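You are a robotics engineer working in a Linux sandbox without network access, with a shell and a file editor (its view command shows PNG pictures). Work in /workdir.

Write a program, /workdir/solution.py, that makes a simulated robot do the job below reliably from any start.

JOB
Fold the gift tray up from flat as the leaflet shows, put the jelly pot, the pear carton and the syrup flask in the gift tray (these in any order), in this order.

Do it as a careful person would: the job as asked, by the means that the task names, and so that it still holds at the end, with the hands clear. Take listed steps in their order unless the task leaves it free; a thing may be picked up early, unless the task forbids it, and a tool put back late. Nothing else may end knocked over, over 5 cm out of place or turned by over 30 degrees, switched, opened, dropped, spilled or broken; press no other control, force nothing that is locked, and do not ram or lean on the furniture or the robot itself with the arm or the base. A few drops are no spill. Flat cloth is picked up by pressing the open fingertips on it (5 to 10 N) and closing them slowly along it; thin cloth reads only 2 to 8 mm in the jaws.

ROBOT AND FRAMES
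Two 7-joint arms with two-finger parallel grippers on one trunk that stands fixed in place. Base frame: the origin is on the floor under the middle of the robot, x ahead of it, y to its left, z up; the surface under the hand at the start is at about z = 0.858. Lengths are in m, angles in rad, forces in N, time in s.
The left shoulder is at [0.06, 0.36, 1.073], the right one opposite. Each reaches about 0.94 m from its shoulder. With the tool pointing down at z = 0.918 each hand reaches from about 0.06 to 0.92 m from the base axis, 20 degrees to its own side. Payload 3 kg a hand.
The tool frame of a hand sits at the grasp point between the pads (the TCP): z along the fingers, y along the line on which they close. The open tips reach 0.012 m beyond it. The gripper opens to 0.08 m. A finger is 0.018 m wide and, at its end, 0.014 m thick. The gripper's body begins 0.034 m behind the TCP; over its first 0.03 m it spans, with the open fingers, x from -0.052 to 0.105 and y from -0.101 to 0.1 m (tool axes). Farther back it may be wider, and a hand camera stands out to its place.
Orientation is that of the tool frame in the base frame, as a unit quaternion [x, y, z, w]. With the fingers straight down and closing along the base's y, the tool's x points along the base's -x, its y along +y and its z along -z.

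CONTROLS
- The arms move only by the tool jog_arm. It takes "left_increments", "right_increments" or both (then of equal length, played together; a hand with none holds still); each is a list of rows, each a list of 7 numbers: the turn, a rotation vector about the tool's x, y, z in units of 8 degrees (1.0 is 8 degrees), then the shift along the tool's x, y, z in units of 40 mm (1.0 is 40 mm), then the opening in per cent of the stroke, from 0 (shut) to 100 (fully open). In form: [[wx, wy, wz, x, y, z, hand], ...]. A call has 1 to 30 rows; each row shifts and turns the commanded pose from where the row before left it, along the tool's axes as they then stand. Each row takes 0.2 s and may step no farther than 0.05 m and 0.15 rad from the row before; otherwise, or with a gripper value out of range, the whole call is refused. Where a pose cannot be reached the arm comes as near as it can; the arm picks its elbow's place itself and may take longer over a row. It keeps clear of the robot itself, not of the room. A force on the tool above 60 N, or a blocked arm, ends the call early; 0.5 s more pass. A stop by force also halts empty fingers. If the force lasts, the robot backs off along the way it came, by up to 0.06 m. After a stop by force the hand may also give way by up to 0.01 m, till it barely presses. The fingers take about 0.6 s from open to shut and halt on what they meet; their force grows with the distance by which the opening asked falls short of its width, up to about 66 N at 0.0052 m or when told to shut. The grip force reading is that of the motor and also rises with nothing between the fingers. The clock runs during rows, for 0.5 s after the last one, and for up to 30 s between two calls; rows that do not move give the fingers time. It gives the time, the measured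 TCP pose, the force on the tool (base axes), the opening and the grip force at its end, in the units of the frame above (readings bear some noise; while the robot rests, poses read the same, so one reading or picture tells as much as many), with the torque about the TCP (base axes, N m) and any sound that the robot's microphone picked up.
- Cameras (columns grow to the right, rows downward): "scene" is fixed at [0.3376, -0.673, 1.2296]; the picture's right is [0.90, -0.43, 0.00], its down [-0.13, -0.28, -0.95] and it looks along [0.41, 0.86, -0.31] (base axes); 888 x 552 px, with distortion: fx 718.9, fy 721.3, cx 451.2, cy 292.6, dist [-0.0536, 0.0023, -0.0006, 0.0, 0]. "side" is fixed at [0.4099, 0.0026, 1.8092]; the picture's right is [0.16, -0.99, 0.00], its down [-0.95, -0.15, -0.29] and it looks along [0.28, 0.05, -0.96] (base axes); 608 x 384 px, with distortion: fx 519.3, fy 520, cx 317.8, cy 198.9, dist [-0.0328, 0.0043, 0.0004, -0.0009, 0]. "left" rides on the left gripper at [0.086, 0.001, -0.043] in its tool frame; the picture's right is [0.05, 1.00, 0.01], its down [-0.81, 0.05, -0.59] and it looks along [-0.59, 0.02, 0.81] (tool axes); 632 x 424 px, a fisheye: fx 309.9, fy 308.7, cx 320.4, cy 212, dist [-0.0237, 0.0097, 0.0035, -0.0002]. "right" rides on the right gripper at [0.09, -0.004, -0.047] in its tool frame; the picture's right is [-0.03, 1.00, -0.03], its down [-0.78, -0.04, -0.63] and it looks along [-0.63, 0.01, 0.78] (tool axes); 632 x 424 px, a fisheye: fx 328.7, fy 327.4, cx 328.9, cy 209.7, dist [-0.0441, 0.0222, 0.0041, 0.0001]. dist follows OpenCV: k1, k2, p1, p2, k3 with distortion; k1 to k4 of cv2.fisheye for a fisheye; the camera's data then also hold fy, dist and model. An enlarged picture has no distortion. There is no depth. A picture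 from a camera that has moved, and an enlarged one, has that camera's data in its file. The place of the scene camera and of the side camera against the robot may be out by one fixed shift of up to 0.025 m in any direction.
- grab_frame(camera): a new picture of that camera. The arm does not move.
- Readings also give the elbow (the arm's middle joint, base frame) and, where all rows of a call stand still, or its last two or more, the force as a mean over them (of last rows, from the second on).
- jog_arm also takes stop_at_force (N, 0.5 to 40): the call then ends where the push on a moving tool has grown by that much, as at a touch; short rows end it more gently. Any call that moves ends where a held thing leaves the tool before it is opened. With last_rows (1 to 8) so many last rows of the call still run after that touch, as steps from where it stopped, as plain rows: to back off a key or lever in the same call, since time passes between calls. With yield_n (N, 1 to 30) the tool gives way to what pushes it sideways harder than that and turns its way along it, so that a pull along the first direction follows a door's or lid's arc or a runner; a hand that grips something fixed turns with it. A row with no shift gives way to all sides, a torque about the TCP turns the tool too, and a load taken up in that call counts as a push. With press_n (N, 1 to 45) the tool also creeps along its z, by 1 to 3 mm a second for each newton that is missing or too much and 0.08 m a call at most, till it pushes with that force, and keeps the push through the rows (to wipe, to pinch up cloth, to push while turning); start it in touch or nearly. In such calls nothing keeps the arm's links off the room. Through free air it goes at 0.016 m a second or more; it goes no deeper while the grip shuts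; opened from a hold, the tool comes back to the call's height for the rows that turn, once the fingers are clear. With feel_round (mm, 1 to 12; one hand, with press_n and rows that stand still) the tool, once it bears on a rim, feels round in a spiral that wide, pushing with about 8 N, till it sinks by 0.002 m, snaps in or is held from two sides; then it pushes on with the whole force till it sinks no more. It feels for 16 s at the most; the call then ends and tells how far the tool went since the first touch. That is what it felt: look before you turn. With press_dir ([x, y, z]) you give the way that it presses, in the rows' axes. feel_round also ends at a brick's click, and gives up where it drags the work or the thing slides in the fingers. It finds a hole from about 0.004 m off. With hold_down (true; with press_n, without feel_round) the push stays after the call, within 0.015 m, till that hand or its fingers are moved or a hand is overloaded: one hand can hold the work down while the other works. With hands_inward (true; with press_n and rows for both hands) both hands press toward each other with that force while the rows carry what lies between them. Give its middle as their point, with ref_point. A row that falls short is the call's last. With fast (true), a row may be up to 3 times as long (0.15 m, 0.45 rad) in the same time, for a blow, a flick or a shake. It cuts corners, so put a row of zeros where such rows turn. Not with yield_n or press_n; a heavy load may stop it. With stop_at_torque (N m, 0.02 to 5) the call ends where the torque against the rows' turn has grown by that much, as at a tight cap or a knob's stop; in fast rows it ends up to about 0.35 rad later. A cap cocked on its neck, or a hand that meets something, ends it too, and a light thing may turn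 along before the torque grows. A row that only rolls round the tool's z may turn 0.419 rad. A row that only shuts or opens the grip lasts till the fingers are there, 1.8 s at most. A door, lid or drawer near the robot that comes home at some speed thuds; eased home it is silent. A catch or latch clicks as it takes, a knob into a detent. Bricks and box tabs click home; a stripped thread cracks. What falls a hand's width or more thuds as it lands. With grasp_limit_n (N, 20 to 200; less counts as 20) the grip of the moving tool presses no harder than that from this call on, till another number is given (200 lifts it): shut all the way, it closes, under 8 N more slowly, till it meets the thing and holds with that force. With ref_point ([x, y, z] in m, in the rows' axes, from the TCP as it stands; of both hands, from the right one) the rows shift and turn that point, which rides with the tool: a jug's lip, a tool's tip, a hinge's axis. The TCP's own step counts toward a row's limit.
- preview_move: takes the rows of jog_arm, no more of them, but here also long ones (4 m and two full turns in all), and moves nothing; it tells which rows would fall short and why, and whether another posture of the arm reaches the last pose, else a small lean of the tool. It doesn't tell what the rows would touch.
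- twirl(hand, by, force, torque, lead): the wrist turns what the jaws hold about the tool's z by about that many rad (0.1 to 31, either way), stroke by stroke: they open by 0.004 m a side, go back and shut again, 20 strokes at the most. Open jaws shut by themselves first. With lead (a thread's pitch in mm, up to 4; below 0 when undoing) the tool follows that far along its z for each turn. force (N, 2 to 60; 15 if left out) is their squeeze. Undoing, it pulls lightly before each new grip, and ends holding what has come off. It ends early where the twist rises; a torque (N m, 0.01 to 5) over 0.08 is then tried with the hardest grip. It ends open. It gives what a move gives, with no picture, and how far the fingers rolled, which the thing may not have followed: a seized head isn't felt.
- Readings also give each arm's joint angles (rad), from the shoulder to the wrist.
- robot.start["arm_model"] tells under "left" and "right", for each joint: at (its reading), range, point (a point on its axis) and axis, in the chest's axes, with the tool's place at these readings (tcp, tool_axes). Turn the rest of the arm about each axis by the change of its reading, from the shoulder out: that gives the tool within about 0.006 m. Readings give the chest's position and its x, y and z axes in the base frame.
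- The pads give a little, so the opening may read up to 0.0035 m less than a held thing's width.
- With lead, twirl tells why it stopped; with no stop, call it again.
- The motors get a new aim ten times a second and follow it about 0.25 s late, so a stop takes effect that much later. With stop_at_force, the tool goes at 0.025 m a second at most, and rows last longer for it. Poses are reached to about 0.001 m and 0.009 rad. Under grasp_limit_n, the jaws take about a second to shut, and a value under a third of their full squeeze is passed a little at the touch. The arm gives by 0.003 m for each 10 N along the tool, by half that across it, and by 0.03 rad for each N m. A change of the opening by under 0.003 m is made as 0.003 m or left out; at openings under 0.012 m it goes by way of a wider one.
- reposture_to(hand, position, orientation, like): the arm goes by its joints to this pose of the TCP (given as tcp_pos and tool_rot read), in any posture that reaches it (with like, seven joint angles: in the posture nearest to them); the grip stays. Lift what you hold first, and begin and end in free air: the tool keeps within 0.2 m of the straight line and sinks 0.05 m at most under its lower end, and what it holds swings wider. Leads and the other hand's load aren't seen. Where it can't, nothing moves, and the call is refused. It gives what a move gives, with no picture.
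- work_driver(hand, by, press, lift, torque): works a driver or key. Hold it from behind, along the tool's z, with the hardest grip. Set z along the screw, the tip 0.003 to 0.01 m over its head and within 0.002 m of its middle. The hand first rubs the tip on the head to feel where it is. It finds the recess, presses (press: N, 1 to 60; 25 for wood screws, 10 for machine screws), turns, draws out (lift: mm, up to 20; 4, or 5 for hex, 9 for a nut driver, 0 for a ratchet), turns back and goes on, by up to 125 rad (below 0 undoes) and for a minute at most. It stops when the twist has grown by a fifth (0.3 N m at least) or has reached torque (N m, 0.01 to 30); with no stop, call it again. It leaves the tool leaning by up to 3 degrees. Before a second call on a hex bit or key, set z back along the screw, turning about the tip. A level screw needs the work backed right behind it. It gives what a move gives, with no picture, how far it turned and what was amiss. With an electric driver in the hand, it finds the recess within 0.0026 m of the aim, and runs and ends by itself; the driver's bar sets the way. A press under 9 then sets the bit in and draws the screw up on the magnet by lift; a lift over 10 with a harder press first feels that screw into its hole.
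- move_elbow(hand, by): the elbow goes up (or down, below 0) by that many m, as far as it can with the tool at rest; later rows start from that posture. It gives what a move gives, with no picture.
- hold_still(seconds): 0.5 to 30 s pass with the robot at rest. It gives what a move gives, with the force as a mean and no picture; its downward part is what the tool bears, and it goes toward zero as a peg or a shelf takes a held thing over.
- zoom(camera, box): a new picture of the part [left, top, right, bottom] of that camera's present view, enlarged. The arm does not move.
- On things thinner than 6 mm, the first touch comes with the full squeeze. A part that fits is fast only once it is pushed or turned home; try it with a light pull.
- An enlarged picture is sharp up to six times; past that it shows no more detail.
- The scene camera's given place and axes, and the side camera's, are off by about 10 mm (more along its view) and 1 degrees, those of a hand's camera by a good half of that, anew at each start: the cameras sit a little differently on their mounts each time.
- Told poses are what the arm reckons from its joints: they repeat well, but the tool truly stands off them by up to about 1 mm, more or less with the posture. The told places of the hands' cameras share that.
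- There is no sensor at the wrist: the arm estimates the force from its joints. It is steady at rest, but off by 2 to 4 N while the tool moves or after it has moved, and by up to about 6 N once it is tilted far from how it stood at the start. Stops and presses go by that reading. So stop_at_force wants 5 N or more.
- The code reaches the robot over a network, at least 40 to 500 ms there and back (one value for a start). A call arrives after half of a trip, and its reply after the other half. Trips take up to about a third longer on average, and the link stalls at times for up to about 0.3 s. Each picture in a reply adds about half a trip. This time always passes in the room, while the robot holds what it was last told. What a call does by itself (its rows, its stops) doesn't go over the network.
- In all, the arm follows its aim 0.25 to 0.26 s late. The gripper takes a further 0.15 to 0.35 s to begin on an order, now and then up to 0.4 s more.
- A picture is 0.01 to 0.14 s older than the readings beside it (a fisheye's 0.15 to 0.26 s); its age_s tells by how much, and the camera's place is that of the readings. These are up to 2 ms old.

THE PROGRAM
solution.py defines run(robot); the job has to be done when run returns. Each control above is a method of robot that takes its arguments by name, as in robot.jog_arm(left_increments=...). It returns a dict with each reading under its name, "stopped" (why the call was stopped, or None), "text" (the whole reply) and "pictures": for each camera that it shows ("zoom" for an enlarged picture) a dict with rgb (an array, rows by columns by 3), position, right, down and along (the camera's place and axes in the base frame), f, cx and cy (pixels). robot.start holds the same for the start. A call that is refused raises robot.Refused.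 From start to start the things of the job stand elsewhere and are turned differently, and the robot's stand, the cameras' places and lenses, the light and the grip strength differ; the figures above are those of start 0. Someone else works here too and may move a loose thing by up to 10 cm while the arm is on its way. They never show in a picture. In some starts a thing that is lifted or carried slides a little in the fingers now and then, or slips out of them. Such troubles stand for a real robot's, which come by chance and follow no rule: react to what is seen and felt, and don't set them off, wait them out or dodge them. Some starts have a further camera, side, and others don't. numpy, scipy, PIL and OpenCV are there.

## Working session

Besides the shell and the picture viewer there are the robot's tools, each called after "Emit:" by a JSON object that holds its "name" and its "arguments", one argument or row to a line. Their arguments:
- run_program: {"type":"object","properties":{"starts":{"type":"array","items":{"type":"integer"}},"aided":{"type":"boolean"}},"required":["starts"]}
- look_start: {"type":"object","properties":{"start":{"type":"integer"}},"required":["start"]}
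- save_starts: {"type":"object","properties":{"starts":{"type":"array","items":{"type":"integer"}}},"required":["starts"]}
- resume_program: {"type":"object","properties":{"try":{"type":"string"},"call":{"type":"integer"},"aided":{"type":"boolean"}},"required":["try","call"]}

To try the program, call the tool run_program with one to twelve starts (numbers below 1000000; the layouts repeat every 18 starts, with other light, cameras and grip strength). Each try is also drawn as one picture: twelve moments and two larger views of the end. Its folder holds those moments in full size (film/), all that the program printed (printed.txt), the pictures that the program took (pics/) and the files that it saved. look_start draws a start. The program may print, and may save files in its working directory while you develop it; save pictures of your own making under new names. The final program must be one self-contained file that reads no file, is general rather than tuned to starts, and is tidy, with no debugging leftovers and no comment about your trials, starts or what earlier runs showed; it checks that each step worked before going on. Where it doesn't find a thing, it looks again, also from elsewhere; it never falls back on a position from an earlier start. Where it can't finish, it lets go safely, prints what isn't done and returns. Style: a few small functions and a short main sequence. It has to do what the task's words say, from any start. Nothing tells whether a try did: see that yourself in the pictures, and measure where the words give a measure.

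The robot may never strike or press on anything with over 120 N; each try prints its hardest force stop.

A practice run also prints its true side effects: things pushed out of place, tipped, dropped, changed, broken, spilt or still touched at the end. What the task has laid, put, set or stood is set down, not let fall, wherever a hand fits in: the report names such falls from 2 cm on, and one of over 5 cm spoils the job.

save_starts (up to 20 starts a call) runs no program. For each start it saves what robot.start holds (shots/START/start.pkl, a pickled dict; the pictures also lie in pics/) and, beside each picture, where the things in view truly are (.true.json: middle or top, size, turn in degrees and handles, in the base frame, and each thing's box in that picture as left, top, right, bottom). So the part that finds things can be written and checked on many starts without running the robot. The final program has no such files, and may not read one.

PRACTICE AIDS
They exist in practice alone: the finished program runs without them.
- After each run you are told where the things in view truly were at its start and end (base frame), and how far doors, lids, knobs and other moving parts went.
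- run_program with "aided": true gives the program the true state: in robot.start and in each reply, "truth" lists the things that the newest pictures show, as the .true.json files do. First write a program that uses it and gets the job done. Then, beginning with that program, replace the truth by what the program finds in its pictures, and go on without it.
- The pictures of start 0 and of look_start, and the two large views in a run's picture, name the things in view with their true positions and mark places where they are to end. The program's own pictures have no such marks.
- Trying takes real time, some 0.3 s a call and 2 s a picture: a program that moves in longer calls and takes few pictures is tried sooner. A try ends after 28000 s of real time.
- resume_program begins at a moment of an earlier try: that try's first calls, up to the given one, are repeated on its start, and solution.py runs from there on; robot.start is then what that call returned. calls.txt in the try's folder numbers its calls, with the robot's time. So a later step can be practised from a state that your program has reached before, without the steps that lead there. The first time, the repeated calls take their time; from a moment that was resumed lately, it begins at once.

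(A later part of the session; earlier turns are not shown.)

View /workdir/v/a.png

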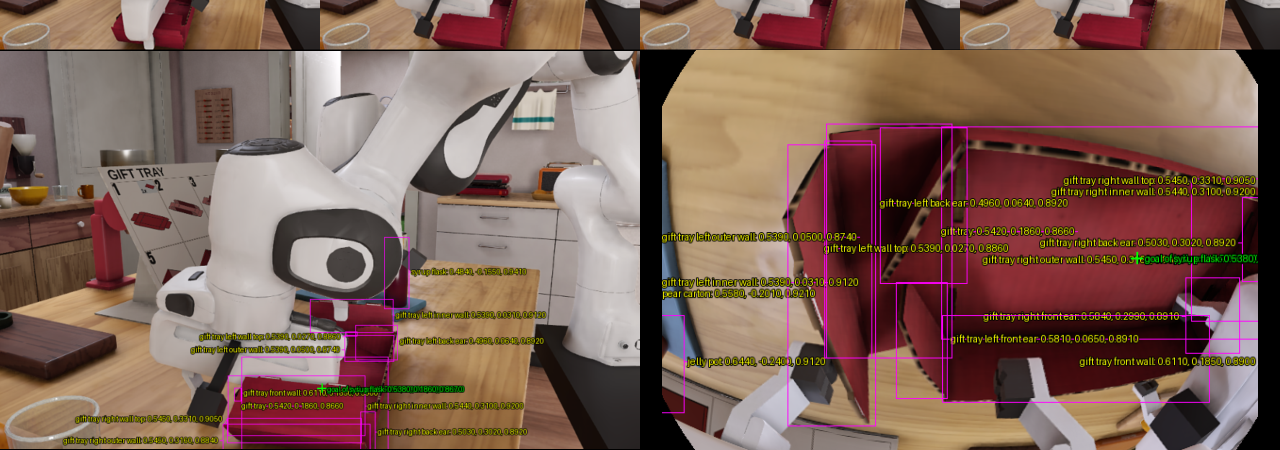

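```bash
cd /workdir && cat dev/lib.py && cat dev/f1.py && cat dev/f2.py && cat dev/m.py && cat last.sh l2.sh pics.sh && ls runs | tail -5
```

```text
import numpy as np, cv2, pickle
from scipy.spatial.transform import Rotation as Rot
np.set_printoptions(precision=4,suppress=True,linewidth=200)
A=np.array
UP=A([0,0,1.])
def unit(v): v=A(v,float); return v/np.linalg.norm(v)
def turn(axis,deg): return Rot.from_rotvec(unit(axis)*np.radians(deg)).as_matrix()
def tool(z,x):
    z=unit(z); x=unit(A(x,float)-z*np.dot(x,z)); return np.column_stack([x,np.cross(z,x),z])
class Rig:
    def __init__(s,robot):
        s.robot=robot; s.r=robot.start; s.cmd={}; s.open={}; s.T={}; s.cams=dict(robot.start.get('pictures',{}))
        for h in('left','right'):
            s.cmd[h]=s.pose(h); s.open[h]=float(np.clip(s.r[h+'_finger_gap']/0.0008,0,100))
            if s.open[h]<2: s.open[h]=0
        s.note(s.r)
    def note(s,r):
        for t in r.get('truth') or []: s.T[t['name']]=t
    def pose(s,h): return A(s.r[h+'_tcp_pos'],float),Rot.from_quat(s.r[h+'_tool_rot']).as_matrix()
    def force(s,h): return A(s.r[h+'_ft_force'])
    def go(s,paths,step=0.04,ang=0.14,tag='',**kw):
        """paths: hand -> list of (p,R[,open]); equal length"""
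        hands=list(paths); rows={h:[] for h in hands}; poses={h:[] for h in hands}
        cur={h:s.cmd[h] for h in hands}
        for k in range(len(paths[hands[0]])):
            n=1
            for h in hands:
                w=paths[h][k]
                n=max(n,int(np.ceil(np.linalg.norm(w[0]-cur[h][0])/step)),int(np.ceil(Rot.from_matrix(cur[h][1].T@w[1]).magnitude()/ang)))
            for h in hands:
                w=paths[h][k]; p,R=cur[h]
                if len(w)>2: s.open[h]=w[2]
                dp=(w[0]-p)/n; dw=Rot.from_matrix(R.T@w[1]).as_rotvec()/n; dR=Rot.from_rotvec(dw).as_matrix()
                for i in range(n):
                    rows[h].append([*(np.degrees(dw)/8).tolist(),*(R.T@dp/0.04).tolist(),float(s.open[h])])
                    p=p+dp; R=R@dR; poses[h].append((p,R))
                cur[h]=(p,R)
        N=len(rows[hands[0]])
        for i in range(0,N,30):
            s.r=s.robot.jog_arm(**{h+'_increments':rows[h][i:i+30] for h in hands},**kw); s.note(s.r)
            for h in hands: s.cmd[h]=poses[h][min(i+30,N)-1]
            if s.r['stopped'] or 'out of reach' in s.r['text']: break
        for h in hands:
            p,R=s.pose(h); e=p-s.cmd[h][0]; ea=np.degrees(Rot.from_matrix(R.T@s.cmd[h][1]).magnitude())
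            if not getattr(s,'quiet',False) or s.extra() or s.r['stopped']: print(f"[{s.r['time']:.1f}] {tag} {h} n={N} p={(s.F.inv(p)*1000).round(1) if hasattr(s,'F') else p} e={(e*1000).round(1)} {ea:.1f}deg F={s.force(h).round(1)} gap={s.r[h+'_finger_gap']} gf={s.r[h+'_grasp_force']}",(s.r['stopped'] or '')[:190], s.extra())
            if s.r['stopped'] or 'press_n' in kw: s.cmd[h]=(p,R)
        if s.r['stopped']:
            for h in s.cmd: s.cmd[h]=s.pose(h)
        if 'out of reach' in s.r['text']: raise RuntimeError('reach')
        return s.r
    def extra(s):
        return ' | '.join(l for l in s.r['text'].split('\n') if not l.startswith(('left_','right_','chest','time','stopped','stops so far')) and 'joints allow' not in l)
    def to(s,h,p,R=None,op=None,**kw):
        R=s.cmd[h][1] if R is None else R
        return s.go({h:[(A(p,float),R)+((op,) if op is not None else ())]},**kw)
    def sync(s,h): s.cmd[h]=(s.pose(h)[0],s.cmd[h][1])
    def touch(s,h,p,R=None):
        s.to(h,A(p)+[0,0,.025],R); s.to(h,A(p)-[0,0,.02],stop_at_force=6,step=.004); q=s.cmd[h][0]; s.to(h,q-[0,0,.002]); z=s.pose(h)[0][2]
        s.to(h,q+[0,0,.02]); s.sync(h); return z
    def grab(s,c):
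        r=s.robot.grab_frame(camera=c); s.note(r); s.cams[c]=r['pictures'][c]; return r['pictures'][c]
    def zoom_at(s,c,p,half):
        if c not in s.cams: s.grab(c)
        k=s.cams[c]; d=A(p)-k['position']; z=d@k['along']; u=k['cx']+k['f']*(d@k['right'])/z; v=k['cy']+k['f']*(d@k['down'])/z; w=k['f']*half/z
        H,W=k['rgb'].shape[:2]
        r=s.robot.zoom(camera=c,box=[int(max(0,u-w)),int(max(0,v-w*.62)),int(min(W,u+w)),int(min(H,v+w*.62))]); s.note(r); return r['pictures']['zoom']
    def angles(s,tag=''):
        t=s.T.get('gift tray',{})
        print('   ANG',tag,t.get('centre'),t.get('yaw'),t.get('tilt'),' '.join(''.join(w[0] for w in n[10:].split())+('=%.0f' if abs(t['now'])>10 else '=%.1f')%t['now'] for n,t in sorted(s.T.items()) if 'now' in t and n.startswith('gift') and abs(t['now'])>.6))
MODEL={'back wall':(0,.0665),'front wall':(0,-.0665),'left outer wall':(-.113,0),'right outer wall':(.113,0)}
class Frame:
    """u: along the tray, to the robot's left; v: across, away from the robot; z: over the table"""
    def __init__(s,c,u,z): s.u=unit([u[0],u[1],0]); s.u*=np.sign(s.u[1]); s.v=np.cross(s.u,UP); s.c=A([c[0],c[1],z])
    def __call__(s,u,v,z): return s.c+s.u*u+s.v*v+UP*z
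    def d(s,u,v,z): return s.u*u+s.v*v+UP*z
    def inv(s,p): d=A(p)-s.c; return A([d@s.u,d@s.v,d[2]])
def true_frame(g,z=None):
    T=g.T; t=T['gift tray']; a=np.radians(t['yaw']); u=A([np.cos(a),np.sin(a),0]); cs=[t['centre']]
    try:
        P=lambda n:A(T['gift tray '+n]['pivot'])
        u=u+2*unit(P('right outer wall')-P('left outer wall')); cs+=[P(n) for n in MODEL]
    except KeyError: pass
    return Frame(np.mean(cs,0),u,t['foot_top_z'][0] if z is None else z)
def at(p,R,local): return A(p)-R@A(local)
TIP=0.012

def run(robot):
    g=Rig(robot)
    try: main(g,robot)
    except RuntimeError as e: print('ERR',e)
    finally: print(' '*3000+'.')
HAND={1:'left',-1:'right'}
FU,FV,WALL,THICK=.1132,.0665,.0485,.003
FINGER=.014
def cs(a): return np.cos(np.radians(a)),np.sin(np.radians(a))
def across(F,s,w,roll,gap,point,back=0):
    """hand s closing across the tray, its finger on side w lower by roll; pose puts that finger's pad edge on point"""
    R=turn(F.u,w*roll)@tool(-UP,s*F.u)
    return at(F(*point),R,[0,w*s*(gap/2+back),TIP]),R,gap/.0008
def see(g):
    g.F=true_frame(g,g.z0); return g.F
def rise(g,z=.13,hands=('left','right')):
    for h in hands:
        p,R=g.cmd[h]
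    g.go({h:[(g.cmd[h][0]+UP*.02,g.cmd[h][1])] for h in hands},step=.008)
    g.go({h:[(A([*g.cmd[h][0][:2],max(g.z0+z,g.cmd[h][0][2])]),g.cmd[h][1])] for h in hands})
def over(g,poses,z=.13,gapz=.02):
    g.go({h:[(A([*P[0][:2],g.z0+z]),)+P[1:],(P[0]+UP*gapz,)+P[1:]] for h,P in poses.items()})
    for h in poses: g.sync(h)
def show(g,h,t):
    F=g.F; f=g.force(h); o='left' if h=='right' else 'right'; e=g.force(o)
    g.angles(f"{t} {(F.inv(g.pose(h)[0])*1000).round(1)} F={A([f@F.u,f@F.v,f[2]]).round(1)} H={A([e@F.u,e@F.v,e[2]]).round(1)}")
def drag(g,G):
    F=see(g)
    def P(F,s,z): return F(s*.14,0,z+TIP),tool(-UP,s*F.u),0
    over(g,{HAND[s]:P(F,s,THICK) for s in HAND},.16)
    g.go({HAND[s]:[P(F,s,THICK-.005)] for s in HAND},step=.004); show(g,'left','pressed')
    path=[Frame(F.c+(G.c-F.c)*t,F.u+(G.u-F.u)*t,g.z0) for t in np.linspace(0,1,7)[1:]]
    g.go({HAND[s]:[P(K,s,THICK-.005) for K in path] for s in HAND},step=.012); show(g,'left','dragged')
    rise(g,.06)
def crease(g,w):
    F=see(g); s=w; H,W=HAND[-s],HAND[s]
    rest=g.rest.get(-w,0); c,sn=cs(rest); e=A([2*FV+WALL*c,WALL*sn]); L=np.hypot(*e); a0=np.degrees(np.arctan2(e[1],e[0])); under=min(e[1]*.7,.006)
    hold=lambda z:across(F,-s,-w,6,.08,(-s*.03,w*.093,z),FINGER)
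    def P(a,pin,z): c,sn=cs(a+a0); return across(F,s,-w,3,.08,(s*.05,w*(FV-(L-pin)*c),z+(L-pin)*sn-under))
    over(g,{H:hold(THICK),W:P(0,-.008,0)})
    g.go({H:[hold(THICK-.018)],W:[P(0,-.008,.0012)]},step=.004); show(g,W,'down')
    pin=.004
    g.go({W:[P(0,-.001,.0008),P(0,.001,-.001),P(0,pin,-.001),P(0,pin,0)]},step=.003); show(g,W,'in')
    for b in (0,15,30):
        g.go({W:[P(a,pin+min(a,20)*.002/20,.0012) for a in (b+5,b+10,b+15)]},step=.008); show(g,W,b+15)
    g.go({W:[P(a,pin,.0012) for a in (40,35,30,25,20)]+[P(20,-.02,0)]},step=.012); show(g,W,'free')
    rise(g); show(g,W,'released')
    g.rest[w]=15
def fold(g,w,top=152):
    F=see(g); s=-w; H,W=HAND[-s],HAND[s]
    hold=lambda z:across(F,-s,w,12,.08,(-s*.035,-w*.03,z),FINGER)
    def Q(d,z): return across(F,s,w,0,.035,(s*.095,w*(FV+d),z))
    def P(a):
        c,sn=cs(a)
        if a<=90: return Q(WALL*c+.0015*sn-.004,max(.002,WALL*sn-.007))
        return Q(.040*c+.0015*sn-.004*sn,.0015+.040*sn-.0015*c)
    over(g,{H:hold(THICK),W:Q(.06,0)})
    g.go({H:[hold(THICK-.019)],W:[Q(.06,.002)]},step=.004); show(g,W,'down')
    for part in ((15,22,30,40,50),(60,70,80,90),(100,110,120,130),(140,),(146,),(top,)):
        g.go({W:[P(a) for a in part]},step=.006); show(g,W,part[-1])
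    g.go({W:[P(a) for a in (140,125,110,95,80,65)]},step=.012); show(g,W,'free')
    rise(g); show(g,W,'released')
HAND={1:'left',-1:'right'}
FU,FV,WALL,THICK=.1132,.0665,.0485,.003
FINGER=.014
def cs(a): return np.cos(np.radians(a)),np.sin(np.radians(a))
def finger(point,R,side,gap=.08,back=0):
    """pose that puts the lowest tip edge of the finger on that side on point"""
    x=-.009*np.sign(R[2,0]) if abs(R[2,0])>.05 else 0
    return at(point,R,[x,np.sign(R[:,1]@side)*(gap/2+back),TIP]),R,gap/.0008
def upright(F,w,roll): return turn(F.u,w*roll)@tool(-UP,F.u)
def slanted(F,w,roll): return turn(F.u,w*roll)@tool(F.u-UP,F.u)
def see(g):
    g.F=true_frame(g,g.z0); return g.F
def rise(g,z=.13,hands=('left','right')):
    g.go({h:[(g.cmd[h][0]+UP*.02,g.cmd[h][1])] for h in hands},step=.008)
    g.go({h:[(A([*g.cmd[h][0][:2],max(g.z0+z,g.cmd[h][0][2])]),g.cmd[h][1])] for h in hands})
def over(g,poses,z=.13,gapz=.02):
    g.go({h:[(A([*P[0][:2],g.z0+z]),)+P[1:],(P[0]+UP*gapz,)+P[1:]] for h,P in poses.items()})
    for h in poses: g.sync(h)
def apart(g,poses,z=.13):
    F=g.F; o={'left':.13,'right':-.13}
    g.go({h:[(F(o[h],F.inv(g.cmd[h][0])[1],z),g.cmd[h][1]),(F(o[h],F.inv(P[0])[1],z),)+P[1:]] for h,P in poses.items()})
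    over(g,poses,z)
def show(g,h,t):
    F=g.F; f=g.force(h); o='left' if h=='right' else 'right'; e=g.force(o)
    g.angles(f"{t} {(F.inv(g.pose(h)[0])*1000).round(1)} F={A([f@F.u,f@F.v,f[2]]).round(1)} H={A([e@F.u,e@F.v,e[2]]).round(1)}")
def crease(g,w,top=42):
    F=see(g); H,W='right','left'
    rest=g.rest.get(-w,0); c,sn=cs(rest); e=A([2*FV+WALL*c,WALL*sn]); L=np.hypot(*e); a0=np.degrees(np.arctan2(e[1],e[0])); under=min(e[1]*.7,.006)
    hold=lambda z:finger(F(-.005,w*.099,z),slanted(F,-w,5),-w*F.v,back=FINGER)
    def P(a,pin,z): c,sn=cs(a+a0); return finger(F(.005,w*(FV-L*c+pin),z+L*sn-under),upright(F,-w,3),-w*F.v)
    apart(g,{H:hold(THICK),W:P(0,-.008,0)})
    g.go({H:[hold(THICK-.019)],W:[P(0,-.008,.0012)]},step=.004); show(g,W,'down')
    pin=.005
    g.go({W:[P(0,-.001,.0008),P(0,.001,-.001),P(0,pin,-.001),P(0,pin,0)]},step=.003); show(g,W,'in')
    for part in np.linspace(0,top,11)[1:].reshape(2,5):
        g.go({W:[P(a,pin+min(a,20)*.003/20,.0012) for a in part]},step=.008); show(g,W,part[-1])
    g.go({W:[P(a,pin,.0012) for a in (35,30,25,20)]+[P(20,-.02,0)]},step=.012); show(g,W,'free')
    rise(g); show(g,W,'released')
    g.rest[w]=14
def fold(g,w,top=164):
    F=see(g); H,W=HAND[w],HAND[-w]
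    hold=lambda z:finger(F(w*.03,-w*.03,z),upright(F,w,12) if w>0 else slanted(F,w,4),w*F.v,back=FINGER)
    def Q(d,z): return finger(F(-w*.03,w*(FV+d),z),slanted(F,-w,0) if w>0 else upright(F,w,0),-w*F.v,.08 if w>0 else .03,back=FINGER)
    def P(a):
        c,sn=cs(a)
        if a<=90: return Q(WALL*c+.0015*sn-.004,max(.002,WALL*sn-.008))
        return Q(.042*c+.0015*sn-.004*sn,.0015+.040*sn-.0015*c)
    def now():
        p,R=g.pose(W); q=F.inv(p+R@A([-.009,np.sign(R[:,1]@F.v*-w)*(g.r[W+'_finger_gap']/2+FINGER),TIP])); return np.degrees(np.arctan2(q[2]-.0015,w*q[1]-FV))
    apart(g,{H:hold(THICK),W:Q(.06,0)})
    g.go({H:[hold(THICK-.016)],W:[Q(.06,.002)]},step=.004); show(g,W,'down')
    for part in ((15,22,30,40,50,60,70,80,90),(100,110,120,130,140,150,top,top+5)):
        g.go({W:[P(a) for a in part]},step=.006); show(g,W,(part[-1],now().round()))
    a=top+5
    for k in range(4):
        if now()>top-1: break
        a+=min(8,1.5*(top-now())); g.go({W:[P(a)]},step=.004); show(g,W,(round(a),now().round()))
    g.go({W:[P(a) for a in (140,125,110,95,80,65)]},step=.012); show(g,W,'free')
    rise(g)
def across(F,s,w=1,roll=0): return turn(F.u,w*roll)@tool(-UP,s*F.u)
def steady(F,s,z,lean=0): return finger(F(s*(.07+lean*.001),.03,z),turn(F.v,-s*lean)@across(F,s,-1,12),-F.v,back=FINGER)
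def ears(g,s,top=150):
    F=see(g); H,W=HAND[-s],HAND[s]
    def P(w,a,z):
        c,sn=cs(a); off=.0015+.009*abs(sn)+FINGER*abs(c)
        return F(s*(.110+.04*c+off*sn),w*(FV+.002-.04*sn+off*c),z+TIP),across(F,s),0
    over(g,{H:steady(F,-s,THICK),W:P(1,-65,.05)})
    g.go({H:[steady(F,-s,THICK-.012)]},step=.004); show(g,W,'held')
    for w in (1,-1):
        g.go({W:[P(w,-65,.065),P(w,-65,.03)]},step=.02)
        g.go({W:[P(w,a,.03) for a in np.linspace(-50,top,14)]},step=.012); show(g,W,'ear')
        g.go({W:[P(w,a,.03) for a in (120,95,70,55)]+[P(w,55,.065)]},step=.02); show(g,W,'free')
    rise(g)
def along(F,s,roll=0,tilt=0): return turn(F.u,tilt)@turn(F.v,-s*roll)@tool(-UP,-F.v)
END=.215
def chain(a,b,c,r):
    return A([FU,.0015])+.048*A(cs(a))+.007*A(cs(a+b))+r*A(cs(a+b+c))+.0015*A(cs(a+b+c-90))
def end_up(g,s):
    F=see(g); H,W=HAND[-s],HAND[s]; L=END-FU
    def Q(u,z,gap=.08): return finger(F(s*u,0,z),along(F,s,2.5),s*F.u,gap)
    def P(a,pin,z): c,sn=cs(a); return Q(FU+L*c-pin,z+L*sn)
    over(g,{H:steady(F,-s,THICK,10),W:P(0,-.008,0)},.15)
    g.go({H:[steady(F,-s,THICK-.014,10)],W:[P(0,-.008,.0012)]},step=.004); show(g,W,'held')
    pin=.004
    g.go({W:[P(0,-.001,.0008),P(0,.001,-.001),P(0,pin,-.001),P(0,pin,0)]},step=.003); show(g,W,'in')
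    g.go({W:[P(b,pin+b*.0001,-.2*L*cs(b)[1]) for b in range(5,31,5)]},step=.01); show(g,W,30)
    g.go({W:[Q(.205,.03),Q(.222,.015),Q(.222,.004,.06),Q(.222,.003,.06)]},step=.008); show(g,W,'set')
    def B(a,b,gap=.06):
        e,t=chain(a,b,10,.047),chain(a,b,10,.032); return Q(max(e[0],t[0])-.002,min(e[1]-.014,t[1]),gap)
    for a,b in ((0,18),(5,35),(20,45),(35,50),(50,52),(58,54)):
        g.go({W:[B(a,b)]},step=.008); show(g,W,a)
    g.go({W:[B(45,45),B(30,32),B(20,22),Q(.2,.12,.06)]},step=.015); show(g,W,'free')
def roll(g,s):
    F=see(g); H,W=HAND[-s],HAND[s]
    def Q(u,z,gap=0): return finger(F(s*u,0,z),along(F,s),-s*F.u,gap,FINGER)
    g.go({W:[Q(.19,.12)]*4+[Q(.19,.055)]},step=.015); show(g,W,'behind')
    for a,b,gap in ((45,45,0),(60,52,.02),(75,58,.04),(82,68,.04),(86,80,.044)):
        g.go({W:[Q(*chain(a,b,12,.034),gap)]},step=.006); show(g,W,(a,b))
    def J(inner,outer,z,tilt=0): return F(s*(inner+outer)/2,0,z+TIP),along(F,s,0,tilt),(outer-inner)/.0008
    for c,r in ((10,.03),(20,.036),(35,.038),(50,.038),(65,.038),(77,.038)):
        u,z=chain(90,75,c+15,r)
        g.go({W:[J(u,.117,z)]*3},step=.004); show(g,W,c)
    g.go({W:[J(.11,.11,.012,4)]*5},step=.004); show(g,W,'shut'); print(g.r[W+'_finger_gap'],g.r[W+'_grasp_force'])
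    for z in (.005,0,-.005,-.010,-.015,-.018):
        if 'click' in g.r['text']: break
        g.go({W:[J(.11,.11,z,4)]},step=.002); show(g,W,z)
    g.go({W:[J(.11,.11,.009,4)]+[J(.08,.14,.009,4)]*5},step=.004); show(g,W,'open')
    rise(g); show(g,W,'free')
def main(g,robot):
    g.note(robot.hold_still(seconds=0.5)); g.quiet=True; g.z0=.8646; g.rest={}
    for s in (1,-1): end_up(g,s); roll(g,s)
    g.grab('scene'); g.grab('left'); g.grab('right')
#!/bin/bash
d=$(ls -d runs/* | tail -${1:-1} | head -1); echo $d; sed 's/ *$//' $d/printed.txt | grep -v '^$' | cut -c1-${2:-260}
./last.sh 1 400 | sed -E 's/H=\[[^]]*\]//; s/np.float64//; s/\[0\.5[^]]*\] [0-9.]+ [0-9]+//; s/   ANG //'
#!/bin/bash
d=$(ls -d runs/* | tail -1); rm -f v/a.png; python3 mont.py v/a.png ${2:-3} ${3:-600} $(ls $d/pics/*.png | tail -${1:-6})
045_start8
046_start8
047_start8
048_start8
049_start8
```

```bash
cd /workdir && for n in 047 048 049; do echo == $n; sed 's/ *$//' runs/${n}_start8/printed.txt | grep -v '^$' | cut -c1-400 | sed -E 's/H=\[[^]]*\]//; s/np.float64//; s/\[0\.5[^]]*\] [0-9.]+ [0-9]+//; s/   ANG //' | tail -32; done; cat dev/ik.py
```

```text
== 047
down [  29.9 -156.3   13.8] F=[0.4 0.9 2.5]   bw=13 fw=17
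(90, (90.0)) [ 30.  -94.6  53.4] F=[ 1.6 -5.9  5. ]   bw=91 fw=17
(173, (157.0)) [ 29.9 -56.1  28.9] F=[  4.7 -14.3  23.9]   bw=155 fw=17 lbe=-53 rbe=-53
(181, (164.0)) [ 30.  -54.6  24.3] F=[  3.4 -12.6  27.5]   bw=161 fw=17 lbe=-79 rbe=-79
(187, (164.0)) [ 30.  -54.5  23.8] F=[  5.2 -13.1  34.8]   bw=162 fw=17 lbe=-79 rbe=-79
(192, (165.0)) [ 30.  -54.4  23.4] F=[  7.3 -14.1  41.7]   bw=162 fw=17 lbe=-79 rbe=-79
(197, (165.0)) [ 30.1 -54.7  23.1] F=[  9.8 -12.8  48.8]   bw=162 fw=17 lbe=-79 rbe=-79
free [  30.1 -113.5   48. ] F=[0.3 1.2 0.6]   bw=93 fw=17 lbe=-43 rbe=-43
down [-31.9 180.7  17.2] F=[-1.3  1.8 -0.3]   bw=93 fw=17 lbe=-43 rbe=-43
(90, (90.0)) [-32.9 119.5  54.7] F=[-0.1  8.1 -1.7]   bw=93 fw=93 lbe=-43 rbe=-43
(169, (150.0)) [-33.6  83.8  36.7] F=[ 0.6 12.  16.7]   bw=93 fw=146 lbe=-43 lfe=-26 rbe=-43 rfe=-26
(177, (158.0)) [-33.5  82.2  30.5] F=[-0.5  6.1 14.7]   bw=93 fw=156 lbe=-43 lfe=-59 rbe=-43 rfe=-59
(185, (162.0)) [-32.3  82.8  27.7] F=[ 1.2  7.  21.2]   bw=93 fw=159 lbe=-43 lfe=-68 rbe=-43 rfe=-74
(188, (162.0)) [-32.3  83.   27.2] F=[ 1.2  6.9 24.5]   bw=93 fw=160 lbe=-43 lfe=-68 rbe=-43 rfe=-74
(191, (163.0)) [-32.1  83.2  26.7] F=[ 1.   7.5 26. ]   bw=93 fw=160 lbe=-43 lfe=-68 rbe=-43 rfe=-75
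free [-31.9 138.2  51. ] F=[0.3 0.6 0.5]   bw=93 fw=91 lbe=-43 lfe=-36 rbe=-43 rfe=-39
held [111.6 111.4  82.1] F=[ 0.  -0.4  1.7]   bw=93 fw=91 lbe=-43 lfe=-36 rbe=-43 rfe=-39
ear [84.9 32.8 41.8] F=[ 2.1 -1.2  1.8]   bw=93 fw=88 lbe=-43 lfe=-36 rbe=-43 rfe=149
free [147.3  45.9  77.1] F=[ 0.4 -1.  -1.4]   bw=93 fw=84 lbe=-43 lfe=-36 rbe=-43 rfe=76
ear [ 85.3 -32.9  42.4] F=[1.4 0.3 0.8]   bw=89 fw=84 lbe=-43 lfe=-36 rbe=156 rfe=76
free [147.6 -45.7  76.7] F=[0.5 0.1 0.2]   bw=86 fw=84 lbe=-43 lfe=-36 rbe=79 rfe=76
held [-112.8  111.    82.7] F=[ 0.5  1.1 -0.2]   bw=86 fw=84 lbe=-43 lfe=-36 rbe=79 rfe=76
ear [-85.   31.8  41. ] F=[-1.4 -1.2  0.7]   bw=86 fw=89 lbe=-43 lfe=149 rbe=79 rfe=76
free [-147.3   45.    76.5] F=[-0.2  1.2 -0.5]   bw=86 fw=85 lbe=-43 lfe=76 rbe=79 rfe=76
ear [-84.4 -32.7  40.7] F=[0.2 0.4 0.8]   bw=90 fw=85 lbe=152 lfe=76 rbe=79 rfe=76
free [-146.8  -45.3   75.8] F=[-0.9  0.5  0. ]   bw=90 fw=85 lbe=77 lfe=76 rbe=79 rfe=76
                                                                                                                                                                                                                                                                                                                                                                                                                
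== 048
(45, 45) [155.6   0.5  88.1] F=[ 1.8 -0.7  0.5]   bw=87 fw=85 lbe=77 lfe=76 rbe=79 rfe=76 riw=1.0 rwt=16
(60, 52) [140.8   0.3  90.3] F=[ 1.1 -0.1  0.9]   bw=87 fw=85 lbe=77 lfe=76 rbe=79 rfe=76 riw=1.0 rwt=16
(75, 58) [127.8   0.6  85.8] F=[ 2.  -0.1  1.5]   bw=87 fw=85 lbe=77 lfe=76 rbe=79 rfe=76 riw=1.0 rwt=16
(82, 68) [116.    0.9  76.2] F=[ 2.  -0.1  1.3]   bw=87 fw=85 lbe=77 lfe=76 rbe=79 rfe=76 riw=1.0 rwt=16
(86, 80) [112.1   0.6  65.7] F=[ 0.6 -0.2  2.6]   bw=87 fw=85 lbe=77 lfe=76 rbe=79 rfe=76 riw=1.0 rwt=16
10 [97.2  0.5 59.3] F=[ 1.3 -0.1  1.6]   bw=87 fw=85 lbe=77 lfe=76 rbe=79 rfe=76 riw=1.0 rwt=16
20 [95.   0.1 53. ] F=[0.6 0.5 2.4]   bw=87 fw=85 lbe=77 lfe=76 rbe=79 rfe=76 riw=1.0 rwt=16
35 [96.9  0.7 46. ] F=[ 1.9 -0.6  8.7]   bw=88 fw=87 lbe=77 lfe=76 rbe=78 rfe=74 riw=1.0 rwt=16
50 [101.7   1.7  42.2] F=[ 7.  -1.6 16.1]   bw=92 fw=90 lbe=77 lfe=76 rbe=75 rfe=71 riw=1.0 rwt=16
65 [104.6   0.9  39.4] F=[ 4.8 -5.8 22.7]   bw=92 fw=91 lbe=77 lfe=76 rbe=75 rfe=68 riw=1.0 rwt=16
77 [110.4   1.9  38.2] F=[ 9.6 -5.4 26.7]   bw=92 fw=92 lbe=77 lfe=76 rbe=73 rfe=66 riw=1.0 rwt=16
shut [110.2   0.6  24.8] F=[0.8 1.3 1.8]   bw=92 fw=91 lbe=77 lfe=76 rbe=79 rfe=64 riw=1.0 rwt=16
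0.0 16.1
0.005 [109.7   0.3  18.4] F=[0.5 1.5 2.8]   bw=92 fw=91 lbe=77 lfe=76 rbe=79 rfe=64 riw=1.0 rwt=16
0 [109.8   0.3  15.5] F=[-0.9 -0.9  8.7]   bw=92 fw=91 lbe=77 lfe=76 rbe=79 rfe=64 riw=1.0 rwt=16
-0.005 [109.8   0.3  15.3] F=[ 0.1 -5.9 20.8]   bw=92 fw=91 lbe=77 lfe=76 rbe=79 rfe=64 riw=1.0 rwt=16
-0.01 [109.8   0.3  15.2] F=[  3.3 -11.1  32.9]   bw=92 fw=91 lbe=77 lfe=76 rbe=79 rfe=64 riw=1.0 rwt=16
-0.015 [109.8   0.4  15.1] F=[  4.  -15.5  44.9]   bw=92 fw=91 lbe=77 lfe=76 rbe=79 rfe=64 riw=1.0 rwt=16
-0.018 [109.8   0.5  15.1] F=[  4.7 -18.2  52.2]   bw=92 fw=91 lbe=77 lfe=76 rbe=79 rfe=64 riw=1.0 rwt=16
open [110.6   0.1  21.4] F=[ 1.  -1.1  1.2]   bw=87 fw=91 lbe=77 lfe=76 rbe=76 rfe=56 riw=1.0 rwt=16
free [110.4  -0.7 130.3] F=[ 0.4 -0.3  0.3]   bw=87 fw=90 lbe=77 lfe=76 rbe=76 rfe=59 riw=1.0 rwt=16
held [-183.5   -0.3   15. ] F=[ 0.9  2.3 -0.1]   bw=87 fw=90 lbe=80 lfe=79 rbe=76 rfe=59 riw=1.0 rwt=16
in [-174.2   -0.1   14.8] F=[-8.4  0.   3.9]   bw=87 fw=90 lbe=90 lfe=89 rbe=76 rfe=59 riw=1.0 rwt=16
15 [-170.9    0.4   34.8] F=[-12.7  -1.8   1.4]   bw=87 fw=88 lbe=86 lfe=86 liw=9.6 low=2.1 lwt=9.8 rbe=76 rfe=59 riw=1.0 rwt=16
30 [-156.2    0.4   55.1] F=[-5.7 -0.3  3.3]   bw=87 fw=87 lbe=78 lfe=76 liw=20 lwt=32 rbe=76 rfe=59 riw=1.0 rwt=16
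45 [-137.4    0.2   70.9] F=[-0.9 -0.4 -1.2]   bw=87 fw=87 lbe=77 lfe=76 liw=4.1 lwt=17 rbe=76 rfe=59 riw=1.0 rwt=16
45 [-116.6    0.    88.1] F=[-0.4  1.   0.4]   bw=87 fw=87 lbe=77 lfe=76 liw=4.1 lwt=17 rbe=76 rfe=59 riw=1.0 rwt=16
60 [-106.2    0.    94.9] F=[ 0.3  1.9 -0.4]   bw=87 fw=87 lbe=77 lfe=76 liw=4.1 lwt=17 rbe=76 rfe=59 riw=1.0 rwt=16
75 [-92.6   0.3  98.2] F=[ 1.1 -0.6 -0.9]   bw=87 fw=87 lbe=77 lfe=76 liw=4.1 lwt=17 rbe=76 rfe=59 riw=1.0 rwt=16
[264.0]  right n=3 p=[-79.6   0.2  96.5] e=[ 0.3 -5.6 -0. ] 0.4deg F=[ 2.9 -1.5 -1.2] gap=0.045 gf=0.0  right hand out of reach, approached as far as the arm can: row 3 (row 3: the arm would meet the other arm; short by 0.006 m and 0.0 rad)
ERR reach
                                                                                                                                                                                                                                                                                                                                                                                                                
== 049
20 [95.4  0.9 53.2] F=[2.2 0.7 5. ]   bw=85 fw=84 lbe=77 lfe=76 rbe=95 rfe=95 riw=18 row=91 rwt=87
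35 [95.7  0.8 44.4] F=[1.1 0.5 6.2]   bw=86 fw=86 lbe=77 lfe=76 rbe=94 rfe=94 riw=23 row=91 rwt=96
50 [97.2  0.7 43.7] F=[-3.9 -2.5 19.5]   bw=86 fw=86 lbe=77 lfe=76 rbe=89 rfe=89 riw=26 row=89 rwt=98
65 [101.1   0.9  43.7] F=[-3.  -9.7 32.3]   bw=86 fw=86 lbe=77 lfe=76 rbe=89 rfe=89 riw=35 row=88 rwt=98
77 [104.9   1.   43.6] F=[ -2.5 -11.3  38.3]   bw=86 fw=86 lbe=77 lfe=76 rbe=89 rfe=89 riw=48 row=88 rwt=98
shut [107.4   1.   43.9] F=[ -2.7 -17.1  46.6]   bw=86 fw=86 lbe=77 lfe=76 rbe=89 rfe=89 riw=62 row=89 rwt=97
0.016 19.8
[238.8]  left n=4 p=[107.3   2.8  44. ] e=[ 2.8 -2.8 27. ] 2.0deg F=[-1.8  0.5  6. ] gap=0.0156 gf=18.8 stopped in row 4 (left hand): the force on the tool passed its limit at 64 N (the readings are from after the stop); the commanded pose is now the measured one
0.005 [107.3   2.8  44. ] F=[ 0.5 -1.8  6. ]   bw=86 fw=86 lbe=77 lfe=76 rbe=90 rfe=90 riw=66 row=89 rwt=94
[242.2]  left n=17 p=[107.4   3.5  44.8] e=[ 3.5 -2.7 32.8] 2.1deg F=[-1.5  0.6  4.1] gap=0.0154 gf=18.1 stopped in row 14 (left hand): the force on the tool passed its limit at 64 N (the readings are from after the stop); the commanded pose is now the measured one
0 [107.4   3.5  44.8] F=[ 0.6 -1.5  4.1]   bw=86 fw=86 lbe=77 lfe=76 rbe=89 rfe=89 riw=68 row=89 rwt=92
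[245.6]  left n=20 p=[107.4   4.6  43.9] e=[ 4.6 -2.7 36.9] 2.3deg F=[-2.9  0.   8.9] gap=0.015 gf=18.0 stopped in row 14 (left hand): the force on the tool passed its limit at 61 N (the readings are from after the stop); the commanded pose is now the measured one
-0.005 [107.4   4.6  43.9] F=[-0.  -2.9  8.9]   bw=86 fw=86 lbe=77 lfe=76 rbe=89 rfe=89 riw=71 row=89 rwt=91
[249.0]  left n=22 p=[107.7   6.2  44.2] e=[ 6.2 -2.4 42.2] 2.4deg F=[-1.5  0.6  8.9] gap=0.0148 gf=17.4 stopped in row 13 (left hand): the force on the tool passed its limit at 64 N (the readings are from after the stop); the commanded pose is now the measured one
-0.01 [107.7   6.2  44.2] F=[ 0.6 -1.5  8.9]   bw=86 fw=86 lbe=77 lfe=76 rbe=90 rfe=90 riw=73 row=89 rwt=89
[252.3]  left n=24 p=[107.9   7.5  44.1] e=[ 7.5 -2.2 47.1] 2.6deg F=[-0.1  0.4  8. ] gap=0.0146 gf=16.3 stopped in row 13 (left hand): the force on the tool passed its limit at 62 N (the readings are from after the stop); the commanded pose is now the measured one
-0.015 [107.9   7.5  44.1] F=[ 0.4 -0.1  8. ]   bw=86 fw=86 lbe=77 lfe=76 rbe=90 rfe=90 riw=76 row=89 rwt=87
[255.7]  left n=26 p=[107.8   9.1  43.9] e=[ 9.1 -2.3 49.9] 2.8deg F=[-2.   1.1 11.5] gap=0.0144 gf=16.2 stopped in row 14 (left hand): the force on the tool passed its limit at 75 N (the readings are from after the stop); the commanded pose is now the measured one
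-0.018 [107.8   9.1  43.9] F=[ 1.1 -2.  11.5]   bw=86 fw=86 lbe=77 lfe=76 rbe=90 rfe=90 riw=80 row=89 rwt=85
[258.4]  left n=12 p=[110.5  -0.7  18.9] e=[-0.7  0.5 -2.1] 0.3deg F=[-1.9  0.3  5.1] gap=0.0602 gf=0.2 stopped in row 8 (left hand): the force on the tool passed its limit at 88 N (the readings are from after the stop); the commanded pose is now the measured one
open [110.5  -0.7  18.9] F=[ 0.3 -1.9  5.1]   bw=86 fw=86 lbe=77 lfe=76 rbe=89 rfe=89 riw=55 row=86 rwt=80
free [110.4  -0.9 129.5] F=[0.1 0.1 0.2]   bw=86 fw=86 lbe=77 lfe=76 low=0.9 rbe=84 rfe=84 riw=44 row=50 rwt=56
held [-184.4    0.1   15. ] F=[-1.1  0.2 -0.8]   bw=86 fw=86 lbe=80 lfe=80 low=0.9 rbe=84 rfe=84 riw=44 row=47 rwt=56
in [-174.2    0.6   14.5] F=[-5.2 -2.   3.6]   bw=86 fw=86 lbe=90 lfe=91 low=0.8 rbe=84 rfe=84 riw=44 row=47 rwt=56
30 [-157.4    0.4   54.6] F=[-5.5  0.3  2.2]   bw=86 fw=85 lbe=78 lfe=76 liw=16 low=2.9 lwt=31 rbe=84 rfe=83 riw=44 row=47 rwt=56
set [-192.5    0.3   16.2] F=[1.2 0.5 0.6]   bw=86 fw=85 lbe=62 lfe=69 liw=2.7 lwt=12 rbe=88 rfe=83 riw=44 row=47 rwt=56
0 [-181.6    0.5   23.8] F=[-5.   0.8  0.6]   bw=86 fw=85 lbe=62 lfe=69 liw=3.2 lwt=13 rbe=88 rfe=83 riw=44 row=47 rwt=56
5 [-169.3    0.6   45.6] F=[-7.7 -0.8  3.5]   bw=86 fw=85 lbe=62 lfe=69 liw=15 lwt=31 rbe=88 rfe=83 riw=44 row=47 rwt=56
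20 [-144.2    0.3   68.9] F=[-3.5  0.8  1.4]   bw=86 fw=85 lbe=62 lfe=69 liw=16 low=9.0 lwt=54 rbe=85 rfe=83 riw=44 row=47 rwt=56
[280.5]  right n=4 p=[-124.3    0.2   79.8] e=[ 0.1 -3.9 -1.5] 0.2deg F=[ 2.  -1.8 -0.3] gap=0.0604 gf=1.4  right hand out of reach, approached as far as the arm can: row 4 (row 4: the arm would meet the other arm; short by 0.004 m and 0.0 rad)
ERR reach
                                                                                                                                                                                                                                                                                                                                                                                                                
import pickle,numpy as np
exec(open('/workdir/dev/lib.py').read())
S=pickle.load(open('/workdir/shots/8/start.pkl','rb')); M=S['arm_model']; CH=A([0,0,1.073])
def fk(h,q):
    m=M[h]; R=np.eye(3); t=np.zeros(3); P=[];X=[]
    for i in range(7):
        p=A(m['point'][i]); a=A(m['axis'][i]); P.append(R@p+t+CH); X.append(R@a)
        r=Rot.from_rotvec(a*(q[i]-m['at'][i])).as_matrix(); t=t+R@(p-r@p); R=R@r
    return R@A(m['tcp'])+t+CH,R@A(m['tool_axes']).T,A(P),A(X)
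def ik(h,p,R,q=None):
    q=A(M[h]['at']) if q is None else q.copy(); p0,R0,_,_=fk(h,q); w=Rot.from_matrix(R@R0.T).as_rotvec()
    for k in range(40):
        t=min(1,(k+1)/25); pp=p0+(p-p0)*t; RR=Rot.from_rotvec(w*t).as_matrix()@R0
        a,B,P,X=fk(h,q); J=np.vstack([np.cross(X,a-P).T,X.T*.3]); e=np.r_[pp-a,.3*Rot.from_matrix(RR@B.T).as_rotvec()]
        Ji=J.T@np.linalg.inv(J@J.T+1e-5*np.eye(6)); n=np.zeros(7); n[2]=-.1*q[2]*(k<35)
        q=q+Ji@e+n-Ji@(J@n)
    r=A(M[h]['range']); m=np.minimum(q-r[:,0],r[:,1]-q)
    return q,m,np.linalg.norm(fk(h,q)[0]-p)
if __name__=='__main__':
  for c in ((.5,0),(.6,.1),(.5,.2),(.6,.22),(.47,.3)):
    for yaw in (0,15):
      F=Frame(c,turn(UP,yaw)@A([0,1,0]),.86); o=''
      for t in (0,15,25,45):
        R=tool(F.d(np.tan(np.radians(t)),0,-1),F.u)
        q,m,e=ik('right',F(-.03,-.085,.02),R); o+=f' t{t}: j{m.argmin()+1} {np.degrees(m.min()):.0f} e={e*1000:.0f}'
      print(c,yaw,o)
```

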